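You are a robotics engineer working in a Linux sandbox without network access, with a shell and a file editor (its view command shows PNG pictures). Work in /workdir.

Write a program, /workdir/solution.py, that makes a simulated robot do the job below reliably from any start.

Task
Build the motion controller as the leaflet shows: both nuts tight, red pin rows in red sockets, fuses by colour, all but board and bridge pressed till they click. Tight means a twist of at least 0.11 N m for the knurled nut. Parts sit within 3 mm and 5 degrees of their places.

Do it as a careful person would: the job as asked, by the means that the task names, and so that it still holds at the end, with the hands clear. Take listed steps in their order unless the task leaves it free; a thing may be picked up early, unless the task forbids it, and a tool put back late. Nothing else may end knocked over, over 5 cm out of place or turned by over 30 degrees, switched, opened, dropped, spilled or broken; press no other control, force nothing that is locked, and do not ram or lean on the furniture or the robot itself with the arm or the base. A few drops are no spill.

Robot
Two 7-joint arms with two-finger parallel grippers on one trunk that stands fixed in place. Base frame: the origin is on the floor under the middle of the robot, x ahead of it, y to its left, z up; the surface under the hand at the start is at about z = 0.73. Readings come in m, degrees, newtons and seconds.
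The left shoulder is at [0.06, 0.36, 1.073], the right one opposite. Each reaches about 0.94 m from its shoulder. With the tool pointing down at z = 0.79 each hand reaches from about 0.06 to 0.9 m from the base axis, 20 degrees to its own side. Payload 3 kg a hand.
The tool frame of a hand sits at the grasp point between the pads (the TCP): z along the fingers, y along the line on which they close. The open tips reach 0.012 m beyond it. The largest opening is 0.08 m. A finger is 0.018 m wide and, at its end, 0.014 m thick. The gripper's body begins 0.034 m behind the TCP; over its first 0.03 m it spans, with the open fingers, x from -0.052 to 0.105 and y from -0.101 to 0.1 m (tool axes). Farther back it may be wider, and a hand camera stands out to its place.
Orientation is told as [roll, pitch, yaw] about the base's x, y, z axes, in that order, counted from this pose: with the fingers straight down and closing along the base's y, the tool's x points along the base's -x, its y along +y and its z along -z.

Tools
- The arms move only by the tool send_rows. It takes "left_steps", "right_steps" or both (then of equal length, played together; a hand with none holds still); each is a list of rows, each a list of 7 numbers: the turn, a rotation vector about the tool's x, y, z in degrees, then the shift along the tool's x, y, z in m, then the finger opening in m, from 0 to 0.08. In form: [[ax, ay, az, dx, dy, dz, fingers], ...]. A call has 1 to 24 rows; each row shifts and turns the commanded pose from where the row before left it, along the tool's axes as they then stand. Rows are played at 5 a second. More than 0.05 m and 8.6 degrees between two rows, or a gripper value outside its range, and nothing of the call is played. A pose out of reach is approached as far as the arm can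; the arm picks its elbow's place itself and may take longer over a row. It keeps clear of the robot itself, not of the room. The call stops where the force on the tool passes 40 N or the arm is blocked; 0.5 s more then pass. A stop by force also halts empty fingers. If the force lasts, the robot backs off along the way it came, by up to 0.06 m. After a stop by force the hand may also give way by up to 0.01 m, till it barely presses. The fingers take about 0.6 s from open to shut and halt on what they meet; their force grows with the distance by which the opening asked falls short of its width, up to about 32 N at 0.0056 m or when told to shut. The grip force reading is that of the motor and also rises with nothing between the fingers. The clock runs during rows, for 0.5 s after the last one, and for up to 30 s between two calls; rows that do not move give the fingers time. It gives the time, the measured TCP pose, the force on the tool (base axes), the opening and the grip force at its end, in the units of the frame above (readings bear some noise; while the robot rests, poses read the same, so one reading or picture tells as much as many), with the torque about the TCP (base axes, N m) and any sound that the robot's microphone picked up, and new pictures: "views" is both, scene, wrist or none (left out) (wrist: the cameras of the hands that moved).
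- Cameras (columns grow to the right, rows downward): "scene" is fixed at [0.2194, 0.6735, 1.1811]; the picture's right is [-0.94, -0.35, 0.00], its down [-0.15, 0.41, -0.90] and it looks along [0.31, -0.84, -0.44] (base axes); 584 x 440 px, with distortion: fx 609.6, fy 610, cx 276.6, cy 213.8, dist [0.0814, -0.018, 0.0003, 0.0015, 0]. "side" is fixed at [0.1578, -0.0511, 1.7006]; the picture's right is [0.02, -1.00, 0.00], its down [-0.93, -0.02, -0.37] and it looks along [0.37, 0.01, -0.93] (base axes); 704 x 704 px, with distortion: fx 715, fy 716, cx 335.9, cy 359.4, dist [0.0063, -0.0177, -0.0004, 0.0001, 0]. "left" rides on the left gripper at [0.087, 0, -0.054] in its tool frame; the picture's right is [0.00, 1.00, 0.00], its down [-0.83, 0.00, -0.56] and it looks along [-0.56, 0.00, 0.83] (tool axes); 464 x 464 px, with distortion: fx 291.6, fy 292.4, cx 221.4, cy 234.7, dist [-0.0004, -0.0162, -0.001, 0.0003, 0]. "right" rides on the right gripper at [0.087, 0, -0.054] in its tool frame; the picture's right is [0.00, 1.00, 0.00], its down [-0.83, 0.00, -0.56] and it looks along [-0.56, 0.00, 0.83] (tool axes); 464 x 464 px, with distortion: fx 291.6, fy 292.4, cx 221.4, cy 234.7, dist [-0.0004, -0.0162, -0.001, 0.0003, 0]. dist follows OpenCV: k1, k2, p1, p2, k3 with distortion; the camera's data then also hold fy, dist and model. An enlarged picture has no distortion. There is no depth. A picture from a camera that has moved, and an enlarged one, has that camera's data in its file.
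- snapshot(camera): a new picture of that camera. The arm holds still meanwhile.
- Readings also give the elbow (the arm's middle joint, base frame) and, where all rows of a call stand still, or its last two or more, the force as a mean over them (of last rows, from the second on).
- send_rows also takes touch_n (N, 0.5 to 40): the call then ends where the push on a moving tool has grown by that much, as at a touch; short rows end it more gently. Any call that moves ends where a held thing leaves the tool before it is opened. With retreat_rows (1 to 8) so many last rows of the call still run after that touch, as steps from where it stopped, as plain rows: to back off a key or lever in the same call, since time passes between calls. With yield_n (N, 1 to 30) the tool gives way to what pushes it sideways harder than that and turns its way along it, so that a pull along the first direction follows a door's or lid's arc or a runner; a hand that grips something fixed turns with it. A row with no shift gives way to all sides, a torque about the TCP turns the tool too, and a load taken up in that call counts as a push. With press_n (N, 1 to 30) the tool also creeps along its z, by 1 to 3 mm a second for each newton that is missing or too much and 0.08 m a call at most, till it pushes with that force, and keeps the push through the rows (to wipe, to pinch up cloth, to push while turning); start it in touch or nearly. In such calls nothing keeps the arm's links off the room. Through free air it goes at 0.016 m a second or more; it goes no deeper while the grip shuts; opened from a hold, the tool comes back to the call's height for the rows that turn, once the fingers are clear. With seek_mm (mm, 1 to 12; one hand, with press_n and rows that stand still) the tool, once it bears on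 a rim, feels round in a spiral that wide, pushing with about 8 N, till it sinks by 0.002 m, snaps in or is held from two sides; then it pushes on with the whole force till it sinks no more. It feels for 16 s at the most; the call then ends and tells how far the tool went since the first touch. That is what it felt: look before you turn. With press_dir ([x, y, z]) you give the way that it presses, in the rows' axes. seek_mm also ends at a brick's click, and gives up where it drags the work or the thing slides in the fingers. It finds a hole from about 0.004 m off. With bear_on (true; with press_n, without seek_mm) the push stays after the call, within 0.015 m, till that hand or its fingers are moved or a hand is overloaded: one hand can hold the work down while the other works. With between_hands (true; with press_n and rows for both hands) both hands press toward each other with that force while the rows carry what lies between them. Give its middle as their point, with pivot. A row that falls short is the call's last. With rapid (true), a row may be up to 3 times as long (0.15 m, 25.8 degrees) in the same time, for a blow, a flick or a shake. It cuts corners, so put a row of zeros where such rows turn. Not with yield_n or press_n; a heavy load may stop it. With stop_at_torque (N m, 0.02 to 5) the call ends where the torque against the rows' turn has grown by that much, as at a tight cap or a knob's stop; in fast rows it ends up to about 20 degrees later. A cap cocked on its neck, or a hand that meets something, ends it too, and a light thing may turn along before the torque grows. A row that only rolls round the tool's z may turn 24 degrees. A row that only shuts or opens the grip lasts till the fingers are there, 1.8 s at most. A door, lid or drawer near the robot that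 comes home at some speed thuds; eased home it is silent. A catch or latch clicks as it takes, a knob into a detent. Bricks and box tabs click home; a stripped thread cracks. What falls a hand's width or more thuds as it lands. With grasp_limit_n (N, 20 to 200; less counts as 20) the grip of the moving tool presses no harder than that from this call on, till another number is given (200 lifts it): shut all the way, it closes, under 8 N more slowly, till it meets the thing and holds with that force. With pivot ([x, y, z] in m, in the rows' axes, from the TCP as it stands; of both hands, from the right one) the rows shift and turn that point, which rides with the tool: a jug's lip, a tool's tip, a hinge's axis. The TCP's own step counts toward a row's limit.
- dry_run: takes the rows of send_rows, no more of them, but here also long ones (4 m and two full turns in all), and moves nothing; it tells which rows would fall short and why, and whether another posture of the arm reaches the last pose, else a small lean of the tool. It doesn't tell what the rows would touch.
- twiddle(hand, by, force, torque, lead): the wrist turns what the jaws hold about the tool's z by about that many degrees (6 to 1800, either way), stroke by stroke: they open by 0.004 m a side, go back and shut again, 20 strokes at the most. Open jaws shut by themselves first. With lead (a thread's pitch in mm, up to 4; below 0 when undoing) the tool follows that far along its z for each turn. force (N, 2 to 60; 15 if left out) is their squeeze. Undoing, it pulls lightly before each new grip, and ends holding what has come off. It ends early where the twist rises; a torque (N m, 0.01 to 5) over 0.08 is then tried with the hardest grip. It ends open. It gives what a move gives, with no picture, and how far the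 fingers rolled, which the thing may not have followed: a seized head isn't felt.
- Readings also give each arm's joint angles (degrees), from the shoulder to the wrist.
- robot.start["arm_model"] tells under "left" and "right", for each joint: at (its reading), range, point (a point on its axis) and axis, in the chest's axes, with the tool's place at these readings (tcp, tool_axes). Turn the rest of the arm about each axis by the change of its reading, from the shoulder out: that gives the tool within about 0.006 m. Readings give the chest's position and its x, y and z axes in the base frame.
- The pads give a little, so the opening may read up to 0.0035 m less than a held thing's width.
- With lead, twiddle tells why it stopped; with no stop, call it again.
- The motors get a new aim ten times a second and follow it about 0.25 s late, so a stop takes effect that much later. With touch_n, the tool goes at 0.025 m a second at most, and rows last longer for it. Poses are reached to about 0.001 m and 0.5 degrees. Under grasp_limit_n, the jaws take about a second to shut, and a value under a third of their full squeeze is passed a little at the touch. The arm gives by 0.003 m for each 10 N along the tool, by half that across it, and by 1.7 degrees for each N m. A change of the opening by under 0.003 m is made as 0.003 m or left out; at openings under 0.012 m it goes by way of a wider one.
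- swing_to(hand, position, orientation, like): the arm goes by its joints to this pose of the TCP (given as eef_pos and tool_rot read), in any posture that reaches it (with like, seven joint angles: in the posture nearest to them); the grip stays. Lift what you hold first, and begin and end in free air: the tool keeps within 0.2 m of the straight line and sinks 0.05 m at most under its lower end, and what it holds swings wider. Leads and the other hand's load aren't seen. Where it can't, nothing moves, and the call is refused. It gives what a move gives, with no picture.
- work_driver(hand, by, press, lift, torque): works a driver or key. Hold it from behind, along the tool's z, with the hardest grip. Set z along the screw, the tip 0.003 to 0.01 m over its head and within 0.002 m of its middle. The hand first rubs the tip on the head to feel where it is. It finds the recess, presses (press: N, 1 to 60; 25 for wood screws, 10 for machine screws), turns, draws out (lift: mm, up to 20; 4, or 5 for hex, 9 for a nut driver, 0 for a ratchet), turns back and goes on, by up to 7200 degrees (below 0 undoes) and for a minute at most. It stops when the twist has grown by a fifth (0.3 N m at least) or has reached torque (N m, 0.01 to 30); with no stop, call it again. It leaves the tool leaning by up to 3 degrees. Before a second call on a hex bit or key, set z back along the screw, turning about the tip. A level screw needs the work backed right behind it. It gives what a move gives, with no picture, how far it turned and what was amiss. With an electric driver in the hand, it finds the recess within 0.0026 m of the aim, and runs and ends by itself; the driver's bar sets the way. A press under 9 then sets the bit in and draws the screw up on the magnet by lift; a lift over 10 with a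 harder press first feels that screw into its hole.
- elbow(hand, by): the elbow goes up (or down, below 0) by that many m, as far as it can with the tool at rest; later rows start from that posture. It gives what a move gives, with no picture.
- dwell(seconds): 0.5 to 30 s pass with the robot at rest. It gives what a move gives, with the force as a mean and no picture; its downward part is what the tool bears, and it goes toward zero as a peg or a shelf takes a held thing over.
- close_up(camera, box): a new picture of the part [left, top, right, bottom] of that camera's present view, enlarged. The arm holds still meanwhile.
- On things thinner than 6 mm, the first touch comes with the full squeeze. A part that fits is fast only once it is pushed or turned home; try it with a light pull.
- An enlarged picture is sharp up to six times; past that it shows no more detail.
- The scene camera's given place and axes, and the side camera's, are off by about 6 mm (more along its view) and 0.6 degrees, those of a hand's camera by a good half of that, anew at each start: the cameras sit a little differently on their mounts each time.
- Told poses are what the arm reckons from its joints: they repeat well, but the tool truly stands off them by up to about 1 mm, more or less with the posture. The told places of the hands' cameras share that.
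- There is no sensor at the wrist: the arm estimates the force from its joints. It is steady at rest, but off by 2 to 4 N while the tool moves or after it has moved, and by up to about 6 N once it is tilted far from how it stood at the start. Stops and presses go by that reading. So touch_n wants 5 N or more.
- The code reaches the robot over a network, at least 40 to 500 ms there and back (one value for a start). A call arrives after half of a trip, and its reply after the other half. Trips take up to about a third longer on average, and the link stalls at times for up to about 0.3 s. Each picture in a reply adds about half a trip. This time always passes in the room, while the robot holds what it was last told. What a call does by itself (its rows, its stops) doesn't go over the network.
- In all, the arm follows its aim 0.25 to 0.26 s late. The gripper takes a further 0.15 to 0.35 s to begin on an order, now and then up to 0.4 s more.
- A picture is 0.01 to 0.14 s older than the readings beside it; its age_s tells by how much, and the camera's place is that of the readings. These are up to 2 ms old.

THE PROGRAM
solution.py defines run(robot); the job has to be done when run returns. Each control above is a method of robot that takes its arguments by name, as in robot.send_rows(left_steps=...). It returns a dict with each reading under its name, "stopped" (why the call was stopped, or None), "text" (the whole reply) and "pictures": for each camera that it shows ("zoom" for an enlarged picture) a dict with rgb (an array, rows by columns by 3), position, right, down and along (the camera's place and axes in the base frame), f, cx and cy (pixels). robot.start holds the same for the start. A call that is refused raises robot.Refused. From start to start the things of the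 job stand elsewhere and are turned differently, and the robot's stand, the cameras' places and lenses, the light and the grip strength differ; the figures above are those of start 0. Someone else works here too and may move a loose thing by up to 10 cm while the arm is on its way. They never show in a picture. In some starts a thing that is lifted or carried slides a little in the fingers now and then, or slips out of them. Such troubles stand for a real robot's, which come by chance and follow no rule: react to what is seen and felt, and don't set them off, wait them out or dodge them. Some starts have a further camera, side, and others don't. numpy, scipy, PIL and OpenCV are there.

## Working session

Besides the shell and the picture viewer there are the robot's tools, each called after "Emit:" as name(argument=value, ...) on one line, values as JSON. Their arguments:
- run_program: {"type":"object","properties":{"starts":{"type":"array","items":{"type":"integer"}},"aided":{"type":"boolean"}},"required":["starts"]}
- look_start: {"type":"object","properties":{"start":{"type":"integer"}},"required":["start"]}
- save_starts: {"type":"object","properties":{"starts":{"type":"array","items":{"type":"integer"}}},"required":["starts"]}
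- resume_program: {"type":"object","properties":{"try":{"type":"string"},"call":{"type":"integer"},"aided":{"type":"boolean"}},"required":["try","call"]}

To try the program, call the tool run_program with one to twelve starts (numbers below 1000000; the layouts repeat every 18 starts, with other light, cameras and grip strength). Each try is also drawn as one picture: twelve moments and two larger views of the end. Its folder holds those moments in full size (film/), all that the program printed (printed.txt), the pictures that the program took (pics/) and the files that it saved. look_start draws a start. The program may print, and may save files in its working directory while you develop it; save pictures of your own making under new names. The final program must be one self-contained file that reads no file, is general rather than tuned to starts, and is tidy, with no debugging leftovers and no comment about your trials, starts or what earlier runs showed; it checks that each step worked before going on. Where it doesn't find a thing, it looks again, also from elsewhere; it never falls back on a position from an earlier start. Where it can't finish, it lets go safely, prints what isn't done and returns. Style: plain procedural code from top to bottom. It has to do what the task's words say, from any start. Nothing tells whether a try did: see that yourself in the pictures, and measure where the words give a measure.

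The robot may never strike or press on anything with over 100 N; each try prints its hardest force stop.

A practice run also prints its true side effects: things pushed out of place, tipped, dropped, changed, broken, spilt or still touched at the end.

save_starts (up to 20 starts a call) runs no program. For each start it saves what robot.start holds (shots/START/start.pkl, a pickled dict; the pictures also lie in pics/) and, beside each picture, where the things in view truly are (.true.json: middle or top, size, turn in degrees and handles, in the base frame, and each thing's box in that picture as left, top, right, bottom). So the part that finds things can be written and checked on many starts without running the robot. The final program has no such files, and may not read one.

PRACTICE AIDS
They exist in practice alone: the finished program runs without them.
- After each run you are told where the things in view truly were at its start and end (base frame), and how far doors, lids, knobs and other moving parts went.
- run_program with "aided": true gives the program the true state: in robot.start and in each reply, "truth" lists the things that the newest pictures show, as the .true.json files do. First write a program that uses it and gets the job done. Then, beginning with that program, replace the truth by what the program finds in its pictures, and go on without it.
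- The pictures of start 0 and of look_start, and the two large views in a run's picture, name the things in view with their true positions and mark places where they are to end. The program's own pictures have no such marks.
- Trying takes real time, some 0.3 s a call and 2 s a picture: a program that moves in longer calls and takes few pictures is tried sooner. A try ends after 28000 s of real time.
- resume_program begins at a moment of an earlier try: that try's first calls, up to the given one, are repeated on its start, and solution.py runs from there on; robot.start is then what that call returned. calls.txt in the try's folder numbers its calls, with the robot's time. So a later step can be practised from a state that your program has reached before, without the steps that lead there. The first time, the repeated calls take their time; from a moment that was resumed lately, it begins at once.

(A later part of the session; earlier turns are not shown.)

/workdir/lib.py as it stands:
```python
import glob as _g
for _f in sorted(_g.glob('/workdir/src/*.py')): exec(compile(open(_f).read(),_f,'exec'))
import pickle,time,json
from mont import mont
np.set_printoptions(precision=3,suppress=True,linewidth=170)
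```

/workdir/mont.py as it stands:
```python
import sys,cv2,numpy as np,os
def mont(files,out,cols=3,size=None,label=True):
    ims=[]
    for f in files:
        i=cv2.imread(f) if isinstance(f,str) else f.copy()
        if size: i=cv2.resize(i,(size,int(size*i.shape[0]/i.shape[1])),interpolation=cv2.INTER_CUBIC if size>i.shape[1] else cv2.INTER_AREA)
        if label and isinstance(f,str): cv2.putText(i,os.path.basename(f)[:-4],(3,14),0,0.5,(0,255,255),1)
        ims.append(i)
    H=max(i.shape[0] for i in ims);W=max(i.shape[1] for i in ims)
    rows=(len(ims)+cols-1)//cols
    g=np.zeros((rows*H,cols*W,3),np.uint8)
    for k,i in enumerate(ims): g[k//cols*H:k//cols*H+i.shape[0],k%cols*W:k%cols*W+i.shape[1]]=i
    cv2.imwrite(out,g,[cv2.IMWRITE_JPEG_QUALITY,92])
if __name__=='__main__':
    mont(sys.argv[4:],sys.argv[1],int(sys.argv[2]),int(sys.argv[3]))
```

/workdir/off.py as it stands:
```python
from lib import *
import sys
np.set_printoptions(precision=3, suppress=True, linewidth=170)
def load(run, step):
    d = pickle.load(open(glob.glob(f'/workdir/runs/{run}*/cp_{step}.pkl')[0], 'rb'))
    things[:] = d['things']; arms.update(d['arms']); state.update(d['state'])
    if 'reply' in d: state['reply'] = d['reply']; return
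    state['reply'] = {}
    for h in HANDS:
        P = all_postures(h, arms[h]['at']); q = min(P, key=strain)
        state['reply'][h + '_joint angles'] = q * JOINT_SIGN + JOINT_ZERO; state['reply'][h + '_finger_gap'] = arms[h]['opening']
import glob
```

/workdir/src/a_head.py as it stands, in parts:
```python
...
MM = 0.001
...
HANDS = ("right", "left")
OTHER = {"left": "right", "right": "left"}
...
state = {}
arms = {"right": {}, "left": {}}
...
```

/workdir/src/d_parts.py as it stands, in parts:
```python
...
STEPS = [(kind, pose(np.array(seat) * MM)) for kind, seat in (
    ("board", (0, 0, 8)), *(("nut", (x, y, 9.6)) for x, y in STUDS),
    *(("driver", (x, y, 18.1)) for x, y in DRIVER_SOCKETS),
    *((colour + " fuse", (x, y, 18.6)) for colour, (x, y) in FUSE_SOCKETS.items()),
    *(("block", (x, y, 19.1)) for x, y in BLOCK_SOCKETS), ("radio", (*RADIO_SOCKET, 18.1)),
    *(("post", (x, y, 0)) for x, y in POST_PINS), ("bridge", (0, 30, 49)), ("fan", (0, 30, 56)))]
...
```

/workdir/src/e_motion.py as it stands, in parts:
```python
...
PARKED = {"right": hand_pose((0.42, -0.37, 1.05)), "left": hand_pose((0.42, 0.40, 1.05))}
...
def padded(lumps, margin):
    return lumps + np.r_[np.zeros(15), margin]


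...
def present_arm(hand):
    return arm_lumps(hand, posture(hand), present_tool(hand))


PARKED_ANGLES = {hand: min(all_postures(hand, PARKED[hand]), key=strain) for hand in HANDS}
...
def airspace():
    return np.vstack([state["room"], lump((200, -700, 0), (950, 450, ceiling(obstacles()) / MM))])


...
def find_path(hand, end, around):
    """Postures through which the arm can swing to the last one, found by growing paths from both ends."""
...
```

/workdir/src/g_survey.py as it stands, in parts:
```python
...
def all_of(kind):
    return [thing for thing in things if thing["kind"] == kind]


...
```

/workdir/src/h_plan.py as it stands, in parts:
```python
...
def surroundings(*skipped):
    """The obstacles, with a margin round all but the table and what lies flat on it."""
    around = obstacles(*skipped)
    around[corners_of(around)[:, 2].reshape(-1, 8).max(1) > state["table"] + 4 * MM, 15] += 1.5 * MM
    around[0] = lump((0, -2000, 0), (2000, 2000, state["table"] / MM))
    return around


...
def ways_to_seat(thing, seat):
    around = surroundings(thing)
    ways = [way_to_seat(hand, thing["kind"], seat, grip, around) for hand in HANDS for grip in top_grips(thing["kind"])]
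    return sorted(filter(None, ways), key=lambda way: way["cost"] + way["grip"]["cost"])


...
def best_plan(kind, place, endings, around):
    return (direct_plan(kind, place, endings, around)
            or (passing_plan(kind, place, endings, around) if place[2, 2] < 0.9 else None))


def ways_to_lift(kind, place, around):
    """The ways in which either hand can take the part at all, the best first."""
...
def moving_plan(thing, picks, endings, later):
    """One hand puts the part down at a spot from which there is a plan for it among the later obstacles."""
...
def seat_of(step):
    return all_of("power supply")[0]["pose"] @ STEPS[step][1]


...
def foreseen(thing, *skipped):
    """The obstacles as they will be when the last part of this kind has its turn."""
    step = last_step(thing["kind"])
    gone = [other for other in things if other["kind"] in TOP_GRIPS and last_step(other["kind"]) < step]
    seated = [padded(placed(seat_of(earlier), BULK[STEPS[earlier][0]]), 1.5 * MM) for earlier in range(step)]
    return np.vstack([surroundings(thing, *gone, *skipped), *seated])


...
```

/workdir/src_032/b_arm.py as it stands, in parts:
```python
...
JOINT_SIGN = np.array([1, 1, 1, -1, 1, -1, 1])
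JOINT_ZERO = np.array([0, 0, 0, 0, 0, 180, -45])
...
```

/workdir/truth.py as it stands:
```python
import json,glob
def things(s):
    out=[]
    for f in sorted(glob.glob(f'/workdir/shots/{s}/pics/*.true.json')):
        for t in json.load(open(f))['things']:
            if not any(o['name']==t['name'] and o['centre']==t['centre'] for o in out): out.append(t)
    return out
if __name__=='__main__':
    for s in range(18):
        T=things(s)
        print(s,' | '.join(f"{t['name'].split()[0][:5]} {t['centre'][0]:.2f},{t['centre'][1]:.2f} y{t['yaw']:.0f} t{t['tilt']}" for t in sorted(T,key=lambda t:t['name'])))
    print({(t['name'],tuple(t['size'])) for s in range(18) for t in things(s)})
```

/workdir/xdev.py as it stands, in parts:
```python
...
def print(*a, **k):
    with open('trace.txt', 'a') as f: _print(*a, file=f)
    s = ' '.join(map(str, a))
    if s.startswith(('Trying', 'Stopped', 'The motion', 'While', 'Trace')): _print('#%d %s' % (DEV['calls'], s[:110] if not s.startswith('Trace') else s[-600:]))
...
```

```bash
cd /workdir && cat src/c_model.py src/g_survey.py
```

```text
# ---------------------------------------------------------------------------------------------
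# Models made of convex pieces, and what a camera sees of them
# ---------------------------------------------------------------------------------------------

COLOURS = ("wood", "purple", "red", "blue", "navy", "yellow", "green", "orange", "brass", "grey", "black", "any")
ANY = COLOURS.index("any")
WOOD = np.array([160.0, 128, 92])
# Hue and its spread, least and most saturation, least brightness; in glare the colours are paler.
HUES = (("wood", 31, 9.5, 0.31, 0.53, 34), ("purple", 275, 32, 0.25, 2, 20), ("red", 353, 21, 0.4, 2, 24),
        ("blue", 217, 24, 0.42, 2, 24), ("navy", 230, 38, 0.16, 2, 20), ("yellow", 50, 12, 0.62, 2, 50),
        ("green", 125, 52, 0.28, 2, 16), ("orange", 23, 11, 0.56, 2, 45), ("brass", 45, 21, 0.52, 2, 24),
        ("brass", 53, 13, 0.22, 2, 40), ("purple", 300, 38, 0.14, 2, 170), ("blue", 225, 28, 0.17, 2, 170),
        ("green", 115, 42, 0.14, 2, 170), ("red", 358, 16, 0.25, 2, 170))


def cuboid(colour, x, y, bottom, top, width, depth, bevel=0.0):
    half = np.array([width, depth, top - bottom]) / 2
    corners = SIGNS * half if not bevel else np.vstack([SIGNS * (half - bevel * (1 - axis)) for axis in np.eye(3)])
    return colour, corners + (x, y, (bottom + top) / 2)


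def plate(colour, bottom, top, width, depth, radius):
    angles = np.radians(np.arange(0, 91, 22.5))
    arc = np.c_[np.cos(angles), np.sin(angles)] * radius + (width / 2 - radius, depth / 2 - radius)
    return colour, np.vstack([np.c_[arc * sign[:2], np.full(len(arc), top if sign[2] > 0 else bottom)]
                              for sign in SIGNS])


def turned(colour, x, y, profile, sides=20):
    """A round piece from its (height, radius) pairs."""
    angles = np.arange(sides) * 2 * np.pi / sides
    return colour, np.vstack([np.c_[x + radius * np.cos(angles), y + radius * np.sin(angles), 0 * angles + height]
                              for height, radius in profile])


def spot(colour, x, y, height, radius):
    """A round mark or the mouth of a hole in a level face."""
    return turned(colour, x, y, ((height - 0.1, radius), (height + 0.02, radius)), 24)


def make_model(pieces, error=0.07):
    """A model of these pieces, whose edges lie about that many mm off the real ones."""
    corners, planes, edges, faces, owner = [], [], [], [], []
    for index, (_, points) in enumerate(pieces):
        hull = ConvexHull(points)
        same = np.abs(hull.equations[:, None] - hull.equations).max(2) < 1e-6
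        face = same.argmax(1)
        first = sum(map(len, corners))
        for one, (triangle, neighbours) in enumerate(zip(hull.simplices, hull.neighbors)):
            for side, two in enumerate(neighbours):
                if face[one] < face[two]:
                    edges.append(np.delete(triangle, side) + first)
                    faces.append(hull.equations[[one, two], :3])
                    owner.append(index)
        corners.append(points * MM)
        planes.append(hull.equations[np.unique(face)] * (1, 1, 1, MM))
    return dict(corners=np.vstack(corners), planes=planes, edges=np.array(edges), faces=np.array(faces),
                owner=np.array(owner), colour=np.array([COLOURS.index(colour) for colour, _ in pieces]),
                low=np.array([points.min(0) for points in corners]),
                high=np.array([points.max(0) for points in corners]), error=error * MM)


def middle_of(model):
    return (model["low"].min(0) + model["high"].max(0)) / 2


def project(picture, points):
    local = moved(inverse(picture["pose"]), points)
    return local[..., :2] / np.maximum(local[..., 2:], 1e-4) * picture["f"] + picture["centre"]


def rays(picture, pixels):
    """Directions in the base frame, of length 1 along the camera's axis."""
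    flat = (np.asarray(pixels, float) - picture["centre"]) / picture["f"]
    return np.concatenate([flat, np.ones(flat.shape[:-1] + (1,))], -1) @ picture["pose"][:3, :3].T


def on_level(picture, pixels, height):
    ways, eye = rays(picture, pixels), picture["pose"][:3, 3]
    return eye + ways * (height - eye[2]) / np.minimum(ways[..., 2:], -1e-3)


def cast(picture, pixels, scene):
    """For each pixel: the depth, the entry of the scene [(model, pose)], its piece and the colour met."""
    ways = rays(picture, pixels)
    depth = np.full(len(ways), np.inf)
    entry, piece, colour = np.full((3, len(ways)), -1)
    for number, (model, place) in enumerate(scene):
        ends = np.where(SIGNS[None] < 0, model["low"][:, None], model["high"][:, None])
        outline = project(picture, moved(place, ends))
        low, high = outline.min(1), outline.max(1)
        covered = np.nonzero(((pixels >= low.min(0)) & (pixels <= high.max(0))).all(1))[0]
        if not len(covered):
            continue
        eye, local = moved(inverse(place), picture["pose"][:3, 3]), ways[covered] @ place[:3, :3]
        u, v = pixels[covered].T
        for index, planes in enumerate(model["planes"]):
            near = np.nonzero((u >= low[index, 0]) & (u <= high[index, 0])
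                              & (v >= low[index, 1]) & (v <= high[index, 1]))[0]
            if not len(near):
                continue
            slope = planes[:, :3] @ local[near].T + 1e-15
            reach = -(planes[:, :3] @ eye + planes[:, 3])[:, None] / slope
            enter = np.where(slope < 0, reach, -np.inf).max(0)
            hit = (enter > 0) & (enter < np.where(slope > 0, reach, np.inf).min(0)) & (enter < depth[covered[near]])
            rows = covered[near[hit]]
            depth[rows], entry[rows], piece[rows], colour[rows] = enter[hit], number, index, model["colour"][index]
    return depth, entry, piece, colour


def visible_edges(picture, model, place, others, spacing):
    """Points on those edges of the model that the picture should show, about spacing pixels apart."""
    ends = moved(place, model["corners"])[model["edges"]]
    facing = np.einsum("eki,ei->ek", model["faces"] @ place[:3, :3].T, picture["pose"][:3, 3] - ends[:, 0]) > 0
    crease = facing.all(1) & ((model["faces"][:, 0] * model["faces"][:, 1]).sum(1) < 0.5)
    ahead = (moved(inverse(picture["pose"]), ends)[..., 2] > 0.02).all(1)
    span = np.diff(project(picture, ends), axis=1)[:, 0]
    count = np.round(np.linalg.norm(span, axis=1) / spacing + 0.25).astype(int)
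    count = np.minimum(count, 400) * (((facing.sum(1) == 1) | crease) & ahead)
    edge = np.repeat(np.arange(len(ends)), count)
    share = (np.arange(len(edge)) - np.repeat(np.cumsum(count) - count, count) + 0.5) / count[edge]
    points = ends[edge, 0] + share[:, None] * (ends[edge, 1] - ends[edge, 0])
    pixels = project(picture, points)
    keep = ((pixels > 6) & (pixels < picture["size"] - 7)).all(1)
    edge, share, points, pixels = edge[keep], share[keep], points[keep], pixels[keep]
    normal = unit(span[edge])[:, ::-1] * (1, -1)
    met = cast(picture, np.vstack([pixels - normal, pixels + normal]), [(model, place)] + others)
    depth, entry, piece, colour = (values.reshape(2, -1) for values in met)
    own = (entry == 0) & (piece == model["owner"][edge])
    outer, column = own[0].astype(int), np.arange(len(edge))
    inside, outside = model["colour"][model["owner"][edge]], colour[outer, column]
    behind = depth[outer, column] - moved(inverse(picture["pose"]), points)[:, 2]
    contour = (own.sum(0) == 1) & (behind > -0.5 * MM) & ((inside != outside) | (behind > 2 * MM))
    keep = contour | (own.all(0) & crease[edge])
    return {key: values[keep] for key, values in dict(
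        points=moved(inverse(place), points), normal=normal * (2 * outer - 1)[:, None], inside=inside,
        outside=outside, edge=edge, share=share).items()}


def within(values, low, high, soft):
    return np.clip(np.minimum(values - low, high - values) / (2 * soft) + 0.5, 0, 1)


def colour_shares(rgb):
    """For each colour, how well each pixel of a white-balanced picture fits it, from 0 to 255."""
    hue, saturation, value = cv2.split(cv2.cvtColor(cv2.GaussianBlur(rgb, (0, 0), 0.7), cv2.COLOR_RGB2HSV))
    shares = {}
    for name, middle, spread, palest, deepest, darkest in HUES:
        share = (within((hue - middle + 180) % 360 - 180, -spread, spread, 1.5 + spread / 6)
                 * within(saturation, palest, deepest, 0.04) * within(value, darkest, 999, darkest / 4))
        shares[name] = np.maximum(shares.get(name, 0), share)
    dull = within(saturation, -1, 0.31, 0.04)
    shares["grey"] = dull * within(value, 52, 999, 10)
    shares["black"] = np.maximum(within(value, -99, 30, 6), dull * within(value, -99, 95, 15))
    shares["any"] = 0.5 + 0 * hue
    return np.array([np.uint8(255 * shares[name]) for name in COLOURS])


def develop(shot, place, gains):
    """A picture ready for measuring, taken by a camera at this place."""
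    rgb = shot["rgb"].astype(np.float32) * np.float32(gains)
    return dict(pose=place, f=shot["f"], centre=np.array([shot["cx"], shot["cy"]]), size=len(rgb),
                smooth=np.int16(cv2.GaussianBlur(np.sqrt(rgb + 8) * 1000, (0, 0), 0.9)), shares=colour_shares(rgb),
                open=np.ones(rgb.shape[:2], np.uint8))


def wood_gains(rgb):
    """The gains that give the table top its usual colour."""
    pixels = cv2.blur(rgb.astype(np.float32), (5, 5))[::3, ::3].reshape(-1, 3) + 1
    tint = np.log(pixels[:, ::2] / pixels[:, 1:2])
    middle = np.log(WOOD[::2] / WOOD[1])
    for spread in (0.2, 0.12, 0.08, 0.08):
        wood = (np.linalg.norm(tint - middle, axis=1) < spread) & (pixels[:, 1] > 35) & (pixels[:, 0] < 250)
        if wood.sum() < 200:
            return np.ones(3)
        middle = np.median(tint[wood], 0)
    return WOOD / (np.exp([middle[0], 0, middle[1]]) * np.percentile(pixels[wood, 1], 65))


def evidence(picture, colour, low, high, step=1):
    """How much each cell between low and high speaks for the colour rather than for bare table."""
    field = np.zeros((high - low)[::-1], np.float32)
    first, last = np.clip([low, high], 0, picture["size"] // step)
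    if (last > first).all():
        part = np.s_[first[1] * step:last[1] * step, first[0] * step:last[0] * step]
        share, wood = (picture["shares"][index][part] / np.float32(255) for index in (colour, 0))
        value = share * (1 - wood) - (1 - share) * (0.3 + 0.7 * wood) if colour else 2 * (wood - 1)
        (left, top), (right, bottom) = first - low, last - low
        field[top:bottom, left:right] = cv2.resize(value * picture["open"][part], (int(right - left), int(bottom - top)),
                                                   interpolation=cv2.INTER_AREA)
    return field


def best_matches(picture, model, candidates, radius, others=(), normal=(0, 0, 1), detail=36, rim=0.0):
    """Slides each candidate pose in its plane to where the colours fit best: (area, share, pose), best first.

    With a rim, bare table is expected that far round the outline.
    """
    eye = picture["pose"][:3, 3]
    scale = picture["f"] / max(moved(inverse(picture["pose"]) @ candidates[0], middle_of(model))[2], 0.03)
    step = max(1, int(round(np.linalg.norm(model["high"].max(0) - model["low"].min(0)) * scale / detail)))
    reach, rim = int(radius * scale / step) + 1, int(np.ceil(rim * scale / step))
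    outlines = np.array([project(picture, moved(place, model["corners"])) for place in candidates])
    outlines = np.clip(outlines, -picture["size"], 2 * picture["size"]) / step
    lows, highs = np.int64(np.floor(outlines.min(1))) - rim, np.int64(np.ceil(outlines.max(1))) + 1 + rim
    fields = {colour: evidence(picture, colour, lows.min(0) - reach, highs.max(0) + reach, step)
              for colour in {0, *model["colour"]} - {ANY}}
    offsets = np.stack(np.meshgrid(*[np.arange(-reach, reach + 1)] * 2), -1).reshape(-1, 2)
    found = []
    for place, low, high in zip(candidates, lows, highs):
        cells = np.stack(np.meshgrid(np.arange(low[0], high[0]), np.arange(low[1], high[1])), -1)
        _, entry, _, colour = cast(picture, (cells.reshape(-1, 2) + 0.5) * step - 0.5, [(model, place), *others])
        entry, colour = entry.reshape(cells.shape[:2]), colour.reshape(cells.shape[:2])
        around = cv2.dilate(np.uint8(entry == 0), np.ones((2 * rim + 1, 2 * rim + 1), np.uint8)) & (entry < 0)
        colour = np.where((entry == 0) & (colour != ANY), colour, around - 1.0)
        (left, top), (right, bottom) = low - lows.min(0), high - lows.min(0) + 2 * reach
        total = np.zeros(len(offsets))
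        for index in np.unique(colour[colour >= 0]):
            total += cv2.matchTemplate(fields[index][top:bottom, left:right], np.float32(colour == index),
                                       cv2.TM_CCORR).ravel()
        best = (total - 1e-3 * (offsets ** 2).sum(1)).argmax()
        middle = moved(place, middle_of(model))
        way = rays(picture, project(picture, middle) + offsets[best] * step)
        slid = eye + way * np.dot(middle - eye, normal) / np.dot(way, normal)
        found.append((total[best] * (step / scale) ** 2, total[best] / max((colour > 0).sum(), 1),
                      pose(slid - middle) @ place))
    return sorted(found, key=lambda match: -match[0])


def find_edges(picture, pixels, edges, window):
    """How far off each edge lies in the picture, along its normal, and how sure that is."""
    steps = np.arange(-np.ceil(window) - 3, np.ceil(window) + 3.1, 0.5)
    normal = edges["normal"]
    at = pixels[:, None] + steps[:, None] * normal[:, None]
    values = sum(cv2.remap(picture["smooth"], np.float32(at + aside * (normal[:, ::-1] * (1, -1))[:, None]), None,
                           cv2.INTER_LINEAR, borderMode=cv2.BORDER_REPLICATE) / 150 for aside in (-1.3, 0, 1.3))
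    slope = np.linalg.norm(values[:, 6:-4] - values[:, 4:-6], axis=2)
    u, v = np.clip(np.rint(at).astype(int), 0, picture["size"] - 1).transpose(2, 0, 1)
    own = picture["shares"][edges["inside"][:, None], v, u] / 255
    inner, outer = (own[:, :-12] + own[:, 2:-10]) / 2, (own[:, 12:] + own[:, 10:-2]) / 2
    same = (edges["inside"] == edges["outside"])[:, None]
    colours = (0.25 + 0.75 * inner) * (1 - 0.6 * np.where(same, 1 - outer, outer))
    before, top, after = slope[:, :-2], slope[:, 1:-1], slope[:, 2:]
    sure = ((top >= before) & (top > after)) * np.clip((top - 2) / 8, 0, None) ** 0.5 * colours
    best = np.arange(len(sure)), (sure * np.exp(-0.7 * (steps[6:-6] / window) ** 2)).argmax(1)
    bend = np.maximum(2 * top - before - after, 1e-6)
    return steps[6:-6][best[1]] + 0.25 * np.clip((after - before) / bend, -1, 1)[best], np.minimum(sure[best], 1)


def fit_pose(pictures, model, place, slack, others=(), axes=None, windows=(6, 4, 2.5, 1.5)):
    """Refines a pose on the edges in the pictures; gives it and the share of the edges that were found.

    slack is how far the pose may stray from the given one along (mm) and about (degrees) the axes.
    """
    axes = np.eye(3) if axes is None else axes
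    expected = place
    stiffness = 1 / (np.array(slack) * np.repeat((MM, np.pi / 180), 3)) ** 2
    middle, share = middle_of(model), 0.0
    for window in windows:
        found, centre = [], moved(place, middle)
        for picture in pictures:
            size = np.linalg.norm(np.ptp(project(picture, moved(place, model["corners"])), axis=0))
            edges = visible_edges(picture, model, place, list(others), np.clip(size / 70, 2, 5))
            if len(edges["points"]) < 8:
                continue
            points = moved(place, edges["points"])
            pixels = project(picture, points)
            error = model["error"] * picture["f"] / np.linalg.norm(centre - picture["pose"][:3, 3])
            grain = max(error, 1)
            offset, weight = find_edges(picture, pixels, edges, window * grain)
            along = np.stack([((project(picture, points + 1e-5 * axis) - pixels) * edges["normal"]).sum(1) / 1e-5
                              for axis in axes.T], 1) / grain
            # All the points of an edge share the error that the model has there.
            variance = 4 + np.bincount(edges["edge"], weight)[edges["edge"]] * (error / grain) ** 2
            found.append((np.c_[along, np.cross((points - centre) @ axes, along)], offset / grain, weight, variance))
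        if not found:
            return place, 0.0
        slopes, offsets, weights, variances = map(np.concatenate, zip(*found))
        strayed = np.r_[(centre - moved(expected, middle)) @ axes,
                        to_vector(place @ inverse(expected))[3:] @ axes]
        step = np.zeros(6)
        for tolerance in (1.0, 0.7, 0.5, 0.35, 0.3, 0.3):
            trust = weights / variances / (1 + ((offsets - slopes @ step) / (window * tolerance)) ** 2)
            step = np.linalg.solve(slopes.T @ (slopes * trust[:, None]) + np.diag(stiffness),
                                   slopes.T @ (trust * offsets) - stiffness * strayed)
        place = pose(centre) @ from_vector(np.r_[axes @ step[:3], axes @ step[3:]]) @ pose(-centre) @ place
        share = np.mean((np.abs(offsets - slopes @ step) < 1) & (weights > 0.15))
    return place, share


# ---------------------------------------------------------------------------------------------
# Finding the things on the table
# ---------------------------------------------------------------------------------------------

def resting(kind, point, lying):
    """The pose of a part that is turned like this and rests on the table with its middle over the point."""
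    model = MODELS[kind]
    middle = moved(lying, middle_of(model))
    lowest = moved(lying, model["corners"])[:, 2].min()
    return shift(point[0] - middle[0], point[1] - middle[1], state["table"] - lowest) @ lying


def rest_poses(kind, point, lying):
    repeat = SYMMETRY.get(kind, 360) if abs(lying[2, 2]) > 0.99 else 360
    return [resting(kind, point, turn("z", yaw) @ lying) for yaw in range(0, repeat, 6 if kind in LARGE else 15)]


def centre_of(kind, place):
    return moved(place, middle_of(MODELS[kind]))


def size_of(kind):
    return np.linalg.norm(MODELS[kind]["high"].max(0) - MODELS[kind]["low"].min(0))


def cover(pictures, points, margin):
    """Takes what the points enclose, with a margin, out of the search in these pictures."""
    for picture in pictures:
        depth = moved(inverse(picture["pose"]), points)[:, 2]
        if depth.min() > 0.01:
            hull = cv2.convexHull(np.int32(np.clip(project(picture, points), -9999, 9999)))
            cv2.fillConvexPoly(picture["open"], hull, 0)
            cv2.polylines(picture["open"], [hull], True, 0, 1 + int(2 * margin * picture["f"] / depth.mean()))


def values_at(picture, plane, points):
    """The plane's values where the picture shows the points, and 0 elsewhere."""
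    u, v = np.moveaxis(np.rint(project(picture, points)).astype(int), -1, 0)
    shown = (np.minimum(u, v) >= 0) & (np.maximum(u, v) < len(plane))
    return plane[v * shown, u * shown] * shown


def shown_share(picture, kind, place):
    return values_at(picture, picture["open"], outline(kind, place)).mean()


def table_shows(pictures, colour, xs, ys):
    """Where on a grid in the table's plane any of the pictures has this colour."""
    points = np.stack(np.meshgrid(xs, ys, [state["table"]], indexing="ij"), -1)[:, :, 0]
    return np.max([values_at(picture, picture["shares"][COLOURS.index(colour)] * picture["open"], points)
                   for picture in pictures], 0) > 127


def find_wall(pictures):
    """The wall beside the table's right edge, as a lump."""
    xs, ys = np.arange(0.42, 0.8, 0.02), np.arange(-0.9, -0.3, 0.002)
    edge = ys[ndimage.minimum_filter1d(table_shows(pictures, "wood", xs, ys), 9, origin=-4).argmax(1)]
    first, second = np.triu_indices(len(xs), 5)
    slope = np.median((edge[first] - edge[second]) / (xs[first] - xs[second]))
    foot = shift(0, np.median(edge - slope * xs)) @ turn("z", np.degrees(np.arctan(slope)))
    return placed(foot, lump((-500, -300, 0), (1500, -6, 2000)))


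def find_leaflets(pictures):
    """What stands at the back of the table, as a row of lumps that lean like the leaflets."""
    xs, ys = np.arange(0.56, 1.1, 0.002), np.arange(-0.7, 0.7, 0.01)
    wood = table_shows(pictures, "wood", xs, ys).T
    begins = (table_shows(pictures, "grey", xs, ys).T & ~ndimage.maximum_filter1d(wood, 3, origin=-1)
              & (ndimage.uniform_filter1d(np.float32(wood), 41, origin=-20) < 0.3))
    feet = ndimage.median_filter(np.where(begins.any(1), xs[begins.argmax(1)], xs[-1]), 9)
    feet = ndimage.grey_opening(feet, 11)
    return np.vstack([placed(shift(x, y, state["table"]) @ turn("y", 25.9), lump((0, -10, 0), (120, 10, 310), 3))
                      for x, y in zip(feet, ys)])


def patches(kind, pictures):
    """The middles of the patches that have the colour and about the size of this kind of thing."""
    found, size = [], size_of(kind)
    height = np.ptp(moved(LYING.get(kind, np.eye(4)), MODELS[kind]["corners"])[:, 2])
    for picture in pictures:
        whole = np.array([(0, 0), (picture["size"],) * 2])
        mask = np.uint8(evidence(picture, COLOURS.index(KINDS[kind][1]), *whole) > 0.1)
        mask = cv2.morphologyEx(mask, cv2.MORPH_CLOSE, np.ones((5, 5), np.uint8))
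        _, _, boxes, middles = cv2.connectedComponentsWithStats(mask)
        for box, middle in zip(boxes[1:], middles[1:]):
            point = on_level(picture, middle, state["table"] + 0.65 * height)
            scale = moved(inverse(picture["pose"]), point)[2] / picture["f"]
            share = np.sqrt(box[4]) * scale / size
            if share > 0.1 and box[2:4].max() * scale < 2.5 * size:
                found.append((-abs(share - 0.5), point))
    found = [point for _, point in sorted(found, key=lambda patch: -patch[0])]
    return [point for index, point in enumerate(found)
            if all(np.linalg.norm(point - earlier) > size / 4 for earlier in found[:index])]


def judge(kind, place, pictures, rim):
    """How well all the pictures that look there bear out a part at this pose."""
    size = size_of(kind)
    scores = [(shown_share(picture, kind, place), picture) for picture in pictures]
    scores = [(shown ** 2 * picture["f"], best_matches(picture, MODELS[kind], [place], 0.004 + size / 30, rim=rim))
              for shown, picture in scores if shown > (0.2 if size > 0.1 else 0.7)]
    scores = np.array([(weight, matches[0][1]) for weight, matches in scores] + [(30, 0)])
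    return np.average(scores[:, 1], weights=scores[:, 0])


def search(kind, pictures, ways):
    """Where the pictures show things of this kind that lie in one of these ways: (score, pose), best first."""
    found, size, model = [], size_of(kind), MODELS[kind]
    vivid = KINDS[kind][1] not in ("grey", "black")
    rim = 0 if vivid else min(size / 9, 0.006)
    for point in patches(kind, pictures)[:8 if size > 0.2 else 30]:
        poses = [place for lying in ways for place in rest_poses(kind, point, lying)]
        picture = max(pictures, key=lambda view: shown_share(view, kind, poses[0]) ** 3 * view["f"]
                      - 100 * np.linalg.norm(view["pose"][:3, 3] - point))
        for _, _, place in best_matches(picture, model, poses, size / 2, detail=90 if size > 0.1 else 36, rim=rim)[:1]:
            place, edges = fit_pose([picture], model, place, (size * 50, size * 50, 0.3, 0.3, 0.3, 5))
            colours = judge(kind, place, pictures, rim)
            found.append((np.sqrt(max(colours, 0) * max(edges - 0.25, 0.3 * vivid)), place))
    found.sort(key=lambda match: -match[0])
    centres = np.array([centre_of(kind, place) for _, place in found])
    return [match for index, match in enumerate(found)
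            if (np.linalg.norm((centres[:index] - centres[index])[:, :2], axis=1) > 0.015).all()]


def overview(hand):
    """The camera's whole picture and two enlarged ones, with the robot itself left out of the search."""
    size = arms[hand]["lens"]["size"]
    part = int(0.58 * size)
    pictures = [take_picture(hand, box) for box in ((0, 0, size, size), (0, 0, part, part), (size - part, 0, size, part))]
    pictures[0]["open"][int(0.96 * size):] = 0
    fingers = placed(arms[hand]["at"], finger_lumps(float(reading(hand, "finger_gap"))))
    for lumps in np.split(fingers, 2) + list(present_arm(OTHER[hand])[:, None]):
        cover(pictures, corners_of(lumps), 0.002)
    return pictures


def tour(offset):
    """Pictures of the whole table; the offset gives other points of view."""
    pictures = []
    for hand, columns in (("right", (-0.36, -0.10)), ("left", (0.18,))):
        park(OTHER[hand])
        rows = [(0.39, 20), (0.55, 0)]
        for y in columns:
            for x, pitch in rows:
                swing(hand, viewpoint((x + offset[0], y + offset[1], 1.13), 0, pitch))
                if arms[hand]["mount"] is MOUNT:
                    calibrate(hand)
                pictures += overview(hand)
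            rows.reverse()
    return pictures


def cover_room(pictures):
    """Leaves the floor, the wall and the leaflets out of the search."""
    for picture in pictures:
        points = on_level(picture, np.indices(picture["open"].shape).T, state["table"])
        wall = state["wall"][0]
        beyond = ((points - wall[:3]) @ wall[3:12].reshape(3, 3))[..., 1] < wall[13] + 0.006
        picture["open"][beyond | (points[..., 0] < 0.2)] = 0
    for one in state["leaflets"]:
        cover(pictures, corners_of(one[None]), 0.003)


def cover_things(pictures, *skipped):
    for thing in things:
        if all(thing is not one for one in skipped):
            cover(pictures, moved(thing["pose"], MODELS[thing["kind"]]["corners"]), 0.003)


def all_of(kind):
    return [thing for thing in things if thing["kind"] == kind]


def take_stock(pictures, kinds):
    """Adds the things of these kinds that are not yet known."""
    for kind in kinds:
        missing = KINDS[kind][0] - len(all_of(kind))
        for score, place in search(kind, pictures, [LYING.get(kind, np.eye(4))])[:missing] if missing else ():
            if score > 0.22:
                things.append(dict(kind=kind, pose=place, seated=False, lost=False))
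                cover(pictures, moved(place, MODELS[kind]["corners"]), 0.003)


def survey():
    """Finds the wall, the leaflets and all the parts; looks again from elsewhere while any are missing."""
    for hand in HANDS:
        if arms[hand]["at"][2, 3] < 1.03:
            slide(hand, raised(arms[hand]["at"], 1.04 - arms[hand]["at"][2, 3]))
    for offset in ((0, 0), (0.03, 0.07), (-0.02, -0.05)):
        pictures = tour(offset)
        state.update(wall=find_wall(pictures), leaflets=np.zeros((0, 16)))
        cover_room(pictures)
        cover_things(pictures)
        take_stock(pictures, ("board", "power supply"))
        state["leaflets"] = find_leaflets(pictures)
        state["room"] = np.vstack([TABLE, state["wall"], state["leaflets"]])
        cover_room(pictures)
        take_stock(pictures, KINDS)
        missing = [kind for kind, (count, _) in KINDS.items() if len(all_of(kind)) < count]
        if not missing:
            state["front"] = min(thing["pose"][0, 3] for thing in things) - 0.03
            return
    raise Trouble("not found: " + ", ".join(missing))
```

```bash
cd /workdir && export OMP_NUM_THREADS=1 && cat a_.py && cat sides.py && cat e8.py && cat > t13.py <<'EOF'
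from off import *
import time
class Fake:
    class Refused(Exception): pass
def fake_reply(h, q):
    state['reply'][h + '_joint angles'] = q * JOINT_SIGN + JOINT_ZERO
import lib
for run, cp in (('023_start5', 15), ('023_start5', 13)):
    load(run, cp)
    kind = STEPS[cp][0]
    loose = [t for t in all_of(kind) if not t['seated']]
    endings = ways_to_seat(loose[0], seat_of(cp))
    for thing in loose:
        t0 = time.time(); plan = best_plan(kind, thing['pose'], endings, surroundings(thing))
        print(run, cp, kind, thing['pose'][:3, 3], plan and (plan['pick']['hand'], plan['cost']), time.time() - t0)
        if not plan: continue
        h = plan['pick']['hand']; o = OTHER[h]
        for hh in HANDS: fake_reply(hh, PARKED_ANGLES[hh]); arms[hh]['at'] = PARKED[hh]; arms[hh]['opening'] = 0.03; state['reply'][hh + '_finger_gap'] = 0.03
        t0 = time.time(); path = find_path(h, plan['pick']['angles'], np.vstack([airspace(), padded(present_arm(o), 5 * MM)]))
        print('  path', None if path is None else len(path), time.time() - t0)
EOF
python3 t13.py
```

```text
from sides import *
for run, L, f, p, tool in sides():
    side = np.sign(moved(inverse(tool), p["pose"][:3, 3])[1])
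    t2 = tool @ shift(y=side * (0.0023 + 14.9 * MM))
    fits = [fit_pose([p], FINGER_BACK, t2 @ shift(x * MM, 0, z * MM), (2, 1, 2, 0.3, 0.3, 0.3), axes=tool[:3, :3], windows=(10, 6, 4, 2.5, 1.5)) for x in range(-6, 7, 2) for z in range(-6, 7, 2)]
    fits.sort(key=lambda f: -f[1]); v = [((inverse(t2) @ s)[:3, 3] / MM, round(float(sh), 2)) for s, sh in fits]
    nxt = next(x for x in v if np.linalg.norm(x[0] - v[0][0]) > 0.7)
    print(run, p['call'], v[0], nxt)
from lg import *
np.set_printoptions(precision=1, suppress=True, linewidth=170)
def sides():
    for run in ('023_start5', '023_start2'):
        L = Log(run); seen = set()
        for f in L.fits:
            if len(f['ids']) == 2 and L.shots[f['ids'][0]]['hand'] != L.shots[f['ids'][1]]['hand'] and f['call'] not in seen:
                seen.add(f['call']); z = L.shots[f['ids'][0]]
                yield run, L, f, L.pic(f['ids'][1]), camera_pose(z) @ inverse(MOUNT)
if __name__ == '__main__':
    ims = []
    for run, L, f, p, tool in sides():
        fingers = finger_pair(0.0046)
        fits = [fit_pose([p], fingers, tool @ shift(x * MM, 0, z * MM), (2, 1, 2, 0.3, 0.3, 0.3), axes=tool[:3, :3], windows=(10, 6, 4, 2.5, 1.5)) for x in (-4, -2, 0, 2, 4) for z in (-4, -2, 0, 2, 4)]
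        fits.sort(key=lambda f: -f[1])
        print(run, p['call'], [((inverse(tool) @ s)[:3, 3] / MM, round(sh, 2)) for s, sh in fits[:1]], (inverse(tool) @ p['pose'])[:3, 3] / MM)
        if p['call'] in (597, 608, 633, 773, 444, 828):
            im = cv2.resize(bgr(p), (700, 700), interpolation=cv2.INTER_CUBIC); overlay(im, p, fingers, fits[0][0]); ims.append(im[:500, :500] if 0 else im)
    mont(ims, 'v/a.jpg', 3, 600)
def run(robot):
    restore(robot, '/workdir/runs/023_start2/cp_9.pkl')
    hand = 'left'; arm = arms[hand]
    log = pickle.load(open('/workdir/runs/023_start2/log.pkl', 'rb'))
    best = lambda c: max([f for f in log['fits'] if f['call'] == c], key=lambda f: f['out'][1])['out'][0]
    z = [s for s in log['shots'] if s['call'] == 451][0]
    thing = all_of('red fuse')[0]
    arm.update(at=told_pose(hand), bias=np.eye(4), opening=0.0, thing=thing, held=inverse(camera_pose(z) @ inverse(MOUNT)) @ best(451), width=0.0055)
    move_controller(best(453))
    twin = min(twins('red fuse'), key=lambda t: apart(seat_of(9) @ t, arm['at'] @ arm['held'])[1])
    def rows(shifts, **k):
        down = (arm["at"][:3, :3].T @ (0, 0, -1)).tolist()
        settle(hand, state['robot'].send_rows(left_steps=[[0, 0, 0, *map(float, s), 0] for s in shifts], press_dir=down, **k))
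    Z = (0, 0, 0)
    def plain(f): rows([Z] * 6, press_n=f)
    def null(f):
        F = reading(hand, 'force') - F0; F[2] = 0
        rows([arm['at'][:3, :3].T @ F * 0.15 * MM] + [Z] * 5, press_n=f)
    def give(f): rows([Z] * 8, press_n=f, yield_n=2)
    def wiggle(f):
        p = np.array([(0, 0, 0)] + [(np.cos(a), np.sin(a), 0) for a in np.arange(9) * np.pi / 2][:8] + [Z] * 3) * MM
        rows(np.diff(p, axis=0), press_n=f)
    def lean(f):
        r = unit((arm['at'][:3, 3] - (0.06, 0.36, 0)) * (1, 1, 0))
        way = unit(arm["at"][:3, :3].T @ (np.array([0, 0, -1]) - 0.25 * r)).tolist()
        settle(hand, state['robot'].send_rows(left_steps=[[0] * 7] * 6, press_dir=way, press_n=f))
    state['heard'] = ''
    S = dict(plain=plain, null=null, give=give, wiggle=wiggle, lean=lean)
    jobs = [(None, dx, dy) for dx, dy in ((0, 0), (0.7, 0), (-0.7, 0), (1.3, 0), (-1.3, 0), (0, 0.5), (0, -0.5), (0, 1), (0, -1))]
    jobs += [(n, dx, dy) for dx, dy in ((1.2, 0), (-1.2, 0), (0, 1.0), (0, -1.0)) for n in S]
    for name, dx, dy in jobs:
        slide(hand, raised(arm['at'], 0.004)); slide(hand, raised(seat_of(9) @ twin @ inverse(arm['held']), 0.0095))
        measure_controller(hand, seat_of(9), 0)
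        home = seat_of(9) @ twin @ inverse(arm['held']); aim = seat_of(9) @ shift(dx * MM, dy * MM) @ twin @ inverse(arm['held'])
        rel = lambda: (seat_of(9)[:3, :3].T @ (told_pose(hand) @ arm['bias'] - home)[:3, 3] / MM).round(1).tolist()
        slide(hand, raised(aim, 0.0075)); F0 = reading(hand, 'force'); out = '%s %s %s' % (name, (dx, dy), rel())
        slide(hand, raised(aim, 0.0025), step=0.002, touch_n=5)
        out += ' -> %s' % rel()
        for f in (8, 11, 14) if name else ():
            if rel()[2] < 3.3: break
            S[name](f); out += ' | %d: %s F %s' % (f, rel(), (seat_of(9)[:3, :3].T @ (reading(hand, 'force') - F0)).round(0).astype(int).tolist())
        _print(out, state['heard'])
        if state['heard']: break
    finish()
023_start5 15 radio [ 0.406 -0.502  0.736] None 0.0662238597869873
023_start5 13 block [ 0.458 -0.494  0.736] None 0.08992481231689453
023_start5 13 block [ 0.305 -0.222  0.736] ('right', np.float64(8.4938551679415)) 1.9667434692382812
  path 1 0.006207942962646484
```

```bash
cd /workdir && export OMP_NUM_THREADS=1 && tail -15 runs/023_start5/trace.txt && cat > t13.py <<'EOF'
from off import *
import time
def fake_reply(h, q):
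    state['reply'][h + '_joint angles'] = q * JOINT_SIGN + JOINT_ZERO
for run, cp in (('023_start5', 15), ('023_start5', 13)):
    load(run, cp)
    state['wall'][0, 1] += 0.007; state['wall'][0, 13] += 0.007; state['room'][1] = state['wall'][0]
    print('wall', state['wall'][0, 1] + state['wall'][0, 13])
    kind = STEPS[cp][0]
    loose = [t for t in all_of(kind) if not t['seated']]
    endings = ways_to_seat(loose[0], seat_of(cp))
    for thing in loose:
        t0 = time.time(); picks = ways_to_lift(kind, thing['pose'], surroundings(thing))
        print(run, cp, kind, thing['pose'][:3, 3], [(p['hand'], round(p['cost'], 1)) for p in picks], time.time() - t0)
        plan = moving_plan(thing, picks, endings, foreseen(thing))
        if not plan: print('no plan'); continue
        h = plan['pick']['hand']; o = OTHER[h]; print(plan['pick']['angles'], plan['pick']['grip']['pose'][:3, :3])
        for hh in HANDS: fake_reply(hh, PARKED_ANGLES[hh]); arms[hh]['at'] = PARKED[hh]; arms[hh]['opening'] = 0.03; state['reply'][hh + '_finger_gap'] = 0.03
        t0 = time.time(); path = find_path(h, plan['pick']['angles'], np.vstack([airspace(), padded(present_arm(o), 5 * MM)]))
        print('  path', None if path is None else len(path), time.time() - t0)
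EOF
python3 t13.py; python3 a_.py
```

```text
#985 t=1808 cpu=150 pick radio at [0.4064, -0.5016, 0.736] up 1.00 right cost 14.3 w 23.4
#985 TROUBLE in pick: the right arm has no free way
#985 TROUBLE in relocate: the right arm has no free way
Trying again: the right arm has no free way.
#985 t=1808 cpu=150 relocate radio at [0.4064, -0.5016, 0.736] up 1.00
#985 t=1808 cpu=152 pick radio at [0.4064, -0.5016, 0.736] up 1.00 right cost 17.3 w 23.4
#985 TROUBLE in pick: the right arm has no free way
#985 TROUBLE in relocate: the right arm has no free way
Trying again: the right arm has no free way.
#985 t=1808 cpu=152 relocate radio at [0.4064, -0.5016, 0.736] up 1.00
#985 t=1808 cpu=154 pick radio at [0.4064, -0.5016, 0.736] up 1.00 right cost 20.3 w 23.4
#985 TROUBLE in pick: the right arm has no free way
#985 TROUBLE in relocate: the right arm has no free way
Stopped: the right arm has no free way.
  #986 {'stops so far': '2, the hardest at 40 N'}
wall -0.5359999999999997
023_start5 15 radio [ 0.406 -0.502  0.736] [] 0.406024694442749
no plan
wall -0.5359999999999997
023_start5 13 block [ 0.458 -0.494  0.736] [('right', np.float64(2.7))] 0.26568078994750977
[   5.315   13.35     2.281 -144.859  -62.003  127.236   17.775] [[-0.707 -0.    -0.707]
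 [ 0.707 -0.    -0.707]
 [-0.    -1.     0.   ]]
  path 1 0.00703883171081543
023_start5 13 block [ 0.305 -0.222  0.736] [('left', np.float64(0.9)), ('right', np.float64(1.5)), ('left', np.float64(1.6)), ('left', np.float64(1.6))] 0.8235540390014648
[  41.057   36.798   27.44  -108.721  -25.152  139.513  -19.425] [[-1. -0. -0.]
 [ 0. -0. -1.]
 [ 0. -1.  0.]]
  path 1 0.007348299026489258
023_start5 328 (array([ 0.3, -0.1, -0.8]), 0.49) (array([0.5, 0.3, 0.4]), 0.46)
023_start5 597 (array([1.2, 0.4, 1.4]), 0.89) (array([1.2, 0.1, 3.8]), 0.51)
023_start5 608 (array([1.1, 0.3, 1.4]), 0.89) (array([1.1, 0.1, 3.8]), 0.53)
023_start5 633 (array([1.1, 0.4, 1.7]), 0.92) (array([1.2, 0.1, 4.1]), 0.51)
023_start5 773 (array([0.8, 0.7, 0. ]), 0.66) (array([ 0.7, -0.4,  0.9]), 0.6)
023_start5 789 (array([ 0.7,  0.6, -0. ]), 0.78) (array([0.8, 0. , 0.9]), 0.59)
023_start5 828 (array([0.7, 0.7, 0.2]), 0.9) (array([0.7, 0. , 1. ]), 0.6)
023_start5 844 (array([0.5, 0.8, 0.4]), 0.8) (array([ 0.4, -0.1,  1.2]), 0.63)
023_start2 444 (array([ 2.3,  0.7, -0.5]), 0.94) (array([ 3.4,  0.4, -0.5]), 0.53)
023_start2 461 (array([ 2.1,  0.6, -0.8]), 0.94) (array([ 3.2,  0.4, -0.8]), 0.55)
023_start2 478 (array([ 2. ,  0.7, -0.8]), 0.94) (array([ 3.9,  0.3, -0.9]), 0.51)
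```

```bash
cd /workdir && cat t7.py; cat lib.py; cat lg.py; ls runs shots | head -80; python3 -c "
import pickle
d=pickle.load(open('survey.pkl','rb')); print(type(d), list(d)[:30] if isinstance(d,dict) else len(d))"
```

```text
import sys
from lib import *
import truth
def setup(n):
    d=pickle.load(open(f'v/lay{n}.pkl','rb')); things.clear()
    things.extend(dict(kind=k,pose=p,seated=False,lost=False) for k,p in d['things']); [a.update(thing=None) for a in arms.values()]
    state.update(table=0.73,wall=d['wall'],leaflets=d['leaflets'],room=np.vstack([TABLE,d['wall'],d['leaflets']]),tried=[],front=min(t['pose'][0,3] for t in things)-0.03)
    rack=all_of('rack')[0]
    for t in truth.things(n):
        if 'fuse' in t['name'] and 'rack' not in t['name']:
            f=min([x for x in things if x['kind'] in FUSES],key=lambda x:np.linalg.norm(x['pose'][:2,3]-t['centre'][:2]))
            if t['centre'][2]>0.743: f['pose']=min([rack['pose']@s for s in RACK_SEATS],key=lambda p:np.linalg.norm(p[:2,3]-t['centre'][:2]))
            elif t['centre'][2]>0.7335: f['pose']=raised(f['pose'],t['centre'][2]-0.7325)
def relocate(thing,depth=0):
    kind=thing['kind']
    for _ in range(3):
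        picks=ways_to_lift(kind,thing['pose'],surroundings(thing))
        if picks: break
        b=blocker_of(thing)
        if b is None or depth>1: return 'BLOCKED'
        s=relocate(b,depth+1); LINE.append(f'[{b["kind"][:3]} {s}]')
    else: return 'BLOCKED'
    m=moving_plan(thing,picks,ways_to_seat(thing,seat_of(last_step(kind))),foreseen(thing))
    if not m: return 'NOMOVE'
    thing['pose']=m['spot']; return 'm'+m['pick']['hand'][0]
LINE=[]
if __name__=='__main__':
  for n in map(int,sys.argv[1:]):
    setup(n); t0=time.process_time(); LINE[:]=[f'{n}:']
    for th in loose_parts():
        if clearance(placed(th['pose'],BULK[th['kind']]),placed(all_of('power supply')[0]['pose'],BULK['power supply'][:1]),0.2)<0.12 and not any(w['cost']<6 for w in ways_to_lift(th['kind'],th['pose'],foreseen(th,*loose_parts()))):
            LINE.append(f'early {th["kind"][:3]} {relocate(th)}')
    for step,(kind,_) in enumerate(STEPS):
        t=time.process_time(); seat=seat_of(step); tag=''
        for _ in range(3):
            loose=[x for x in all_of(kind) if not x['seated']]; E=ways_to_seat(loose[0],seat); p=None
            for th in loose:
                p=best_plan(kind,th['pose'],E,surroundings(th))
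                if p: break
            if p or not E: break
            tag+=relocate(loose[0])
        LINE.append(f"{kind[:3]}:{tag}"+('NOSEAT' if not E else 'NOPLAN' if not p else f"{p['pick']['hand'][0].upper()}{'>' if 'meeting' in p else ''}{p['cost']:.0f}"+(f"l{p['ending']['grip']['cost']*10:.0f}" if p['ending']['grip']['cost']>1 else ''))+(f'({time.process_time()-t:.0f}s)' if time.process_time()-t>8 else ''))
        th.update(pose=seat,seated=True)
    print(' '.join(LINE),f'{time.process_time()-t0:.0f}s',flush=True)
import glob as _g
for _f in sorted(_g.glob('/workdir/src/*.py')): exec(compile(open(_f).read(),_f,'exec'))
import pickle,time,json
from mont import mont
np.set_printoptions(precision=3,suppress=True,linewidth=170)
from lib import *
import sys
class Log:
    def __init__(s,run):
        f=glob.glob(f'/workdir/runs/{run}*/log.pkl'); assert len(f)==1,f
        d=pickle.load(open(f[0],'rb')); s.shots,s.fits=d['shots'],d['fits']; s.dir=f[0][:-7]
        s.files=sorted(glob.glob(s.dir+'pics/*_zoom.png'),key=lambda g:int(g.split('/')[-1].split('_')[0]))
    def pic(s,i):
        z=s.shots[i]; z=dict(z,rgb=cv2.imdecode(z['rgb'],1) if 'rgb' in z else cv2.imread(s.files[i])[...,::-1].copy()); p=develop(z,z['pose'],z['gains']); p.update(rgb=z['rgb'],gains=z['gains'],call=z['call']); return p
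    def id(s,call): return [i for i,z in enumerate(s.shots) if z['call']==call][0]
    def others(s,f): return [(MODELS[k] if isinstance(k,str) else finger_pair(k),p) for k,p in f['others']]
    def best(s,call):
        F=[f for f in s.fits if f['call']==call]; return max(F,key=lambda f:f['out'][1]) if F else None
    def show(s,call,draw=True,size=464):
        p=s.pic(s.id(call)); im=bgr(p); im=cv2.resize(im,(size,size),interpolation=cv2.INTER_CUBIC)
        f=s.best(call) or s.best(call+1)
        if f and draw: overlay(im,p,f.get('model') or MODELS[f['kind']],f['out'][0],s.others(f))
        cv2.putText(im,f"#{call} "+(f"{f['kind']} {f['out'][1]:.2f}" if f else ''),(4,14),0,0.5,(255,255,255)); return im
import glob
def bgr(p): return np.ascontiguousarray(np.clip((p['rgb']*p['gains'])[...,::-1],0,255).astype(np.uint8))
def overlay(im,p,model,place,others=(),col=(0,255,0)):
    e=visible_edges(p,model,place,list(others),5); k=len(im)/p['size']
    for u in project(p,moved(place,e['points'])): cv2.circle(im,tuple(np.int32(((u+.5)*k-.5)*16)),10,col,-1,cv2.LINE_AA,4)
    return im
if __name__=='__main__':
    L=Log(sys.argv[1]); ims=[L.show(abs(int(c)),int(c)>0) for c in sys.argv[2:]]
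    mont(ims,'v/a.jpg',min(3,len(ims)) if len(ims)!=4 else 2,464)
runs:
002_start0
003_start0
004_start0
005_start0
006_start0
007_start1
007_start2
007_start3
008_start0
008_start1
008_start2
008_start3
009_start10
009_start4
009_start5
009_start6
009_start7
009_start8
009_start9
010_start11
010_start12
010_start13
010_start14
010_start15
010_start16
010_start17
010_start8
011_start0
012_start0
013_start0
014_start0
015_start0
016_start0
017_start0
018_start0
019_start0
020_start0
021_start0
021_start1
021_start2
021_start3
022_start3
023_start0
023_start2
023_start3
023_start4
023_start5
023_start6
024_start5
025_start5
026_start5
027_start5
028_start10
028_start3
028_start5
029_start10
029_start3
030_start2
031_start2
032_start2

shots:
0
1
10
11
12
13
14
15
16
17
2
3
4
5
6
7
8
<class 'dict'> ['log', 'mount', 'gains']
```

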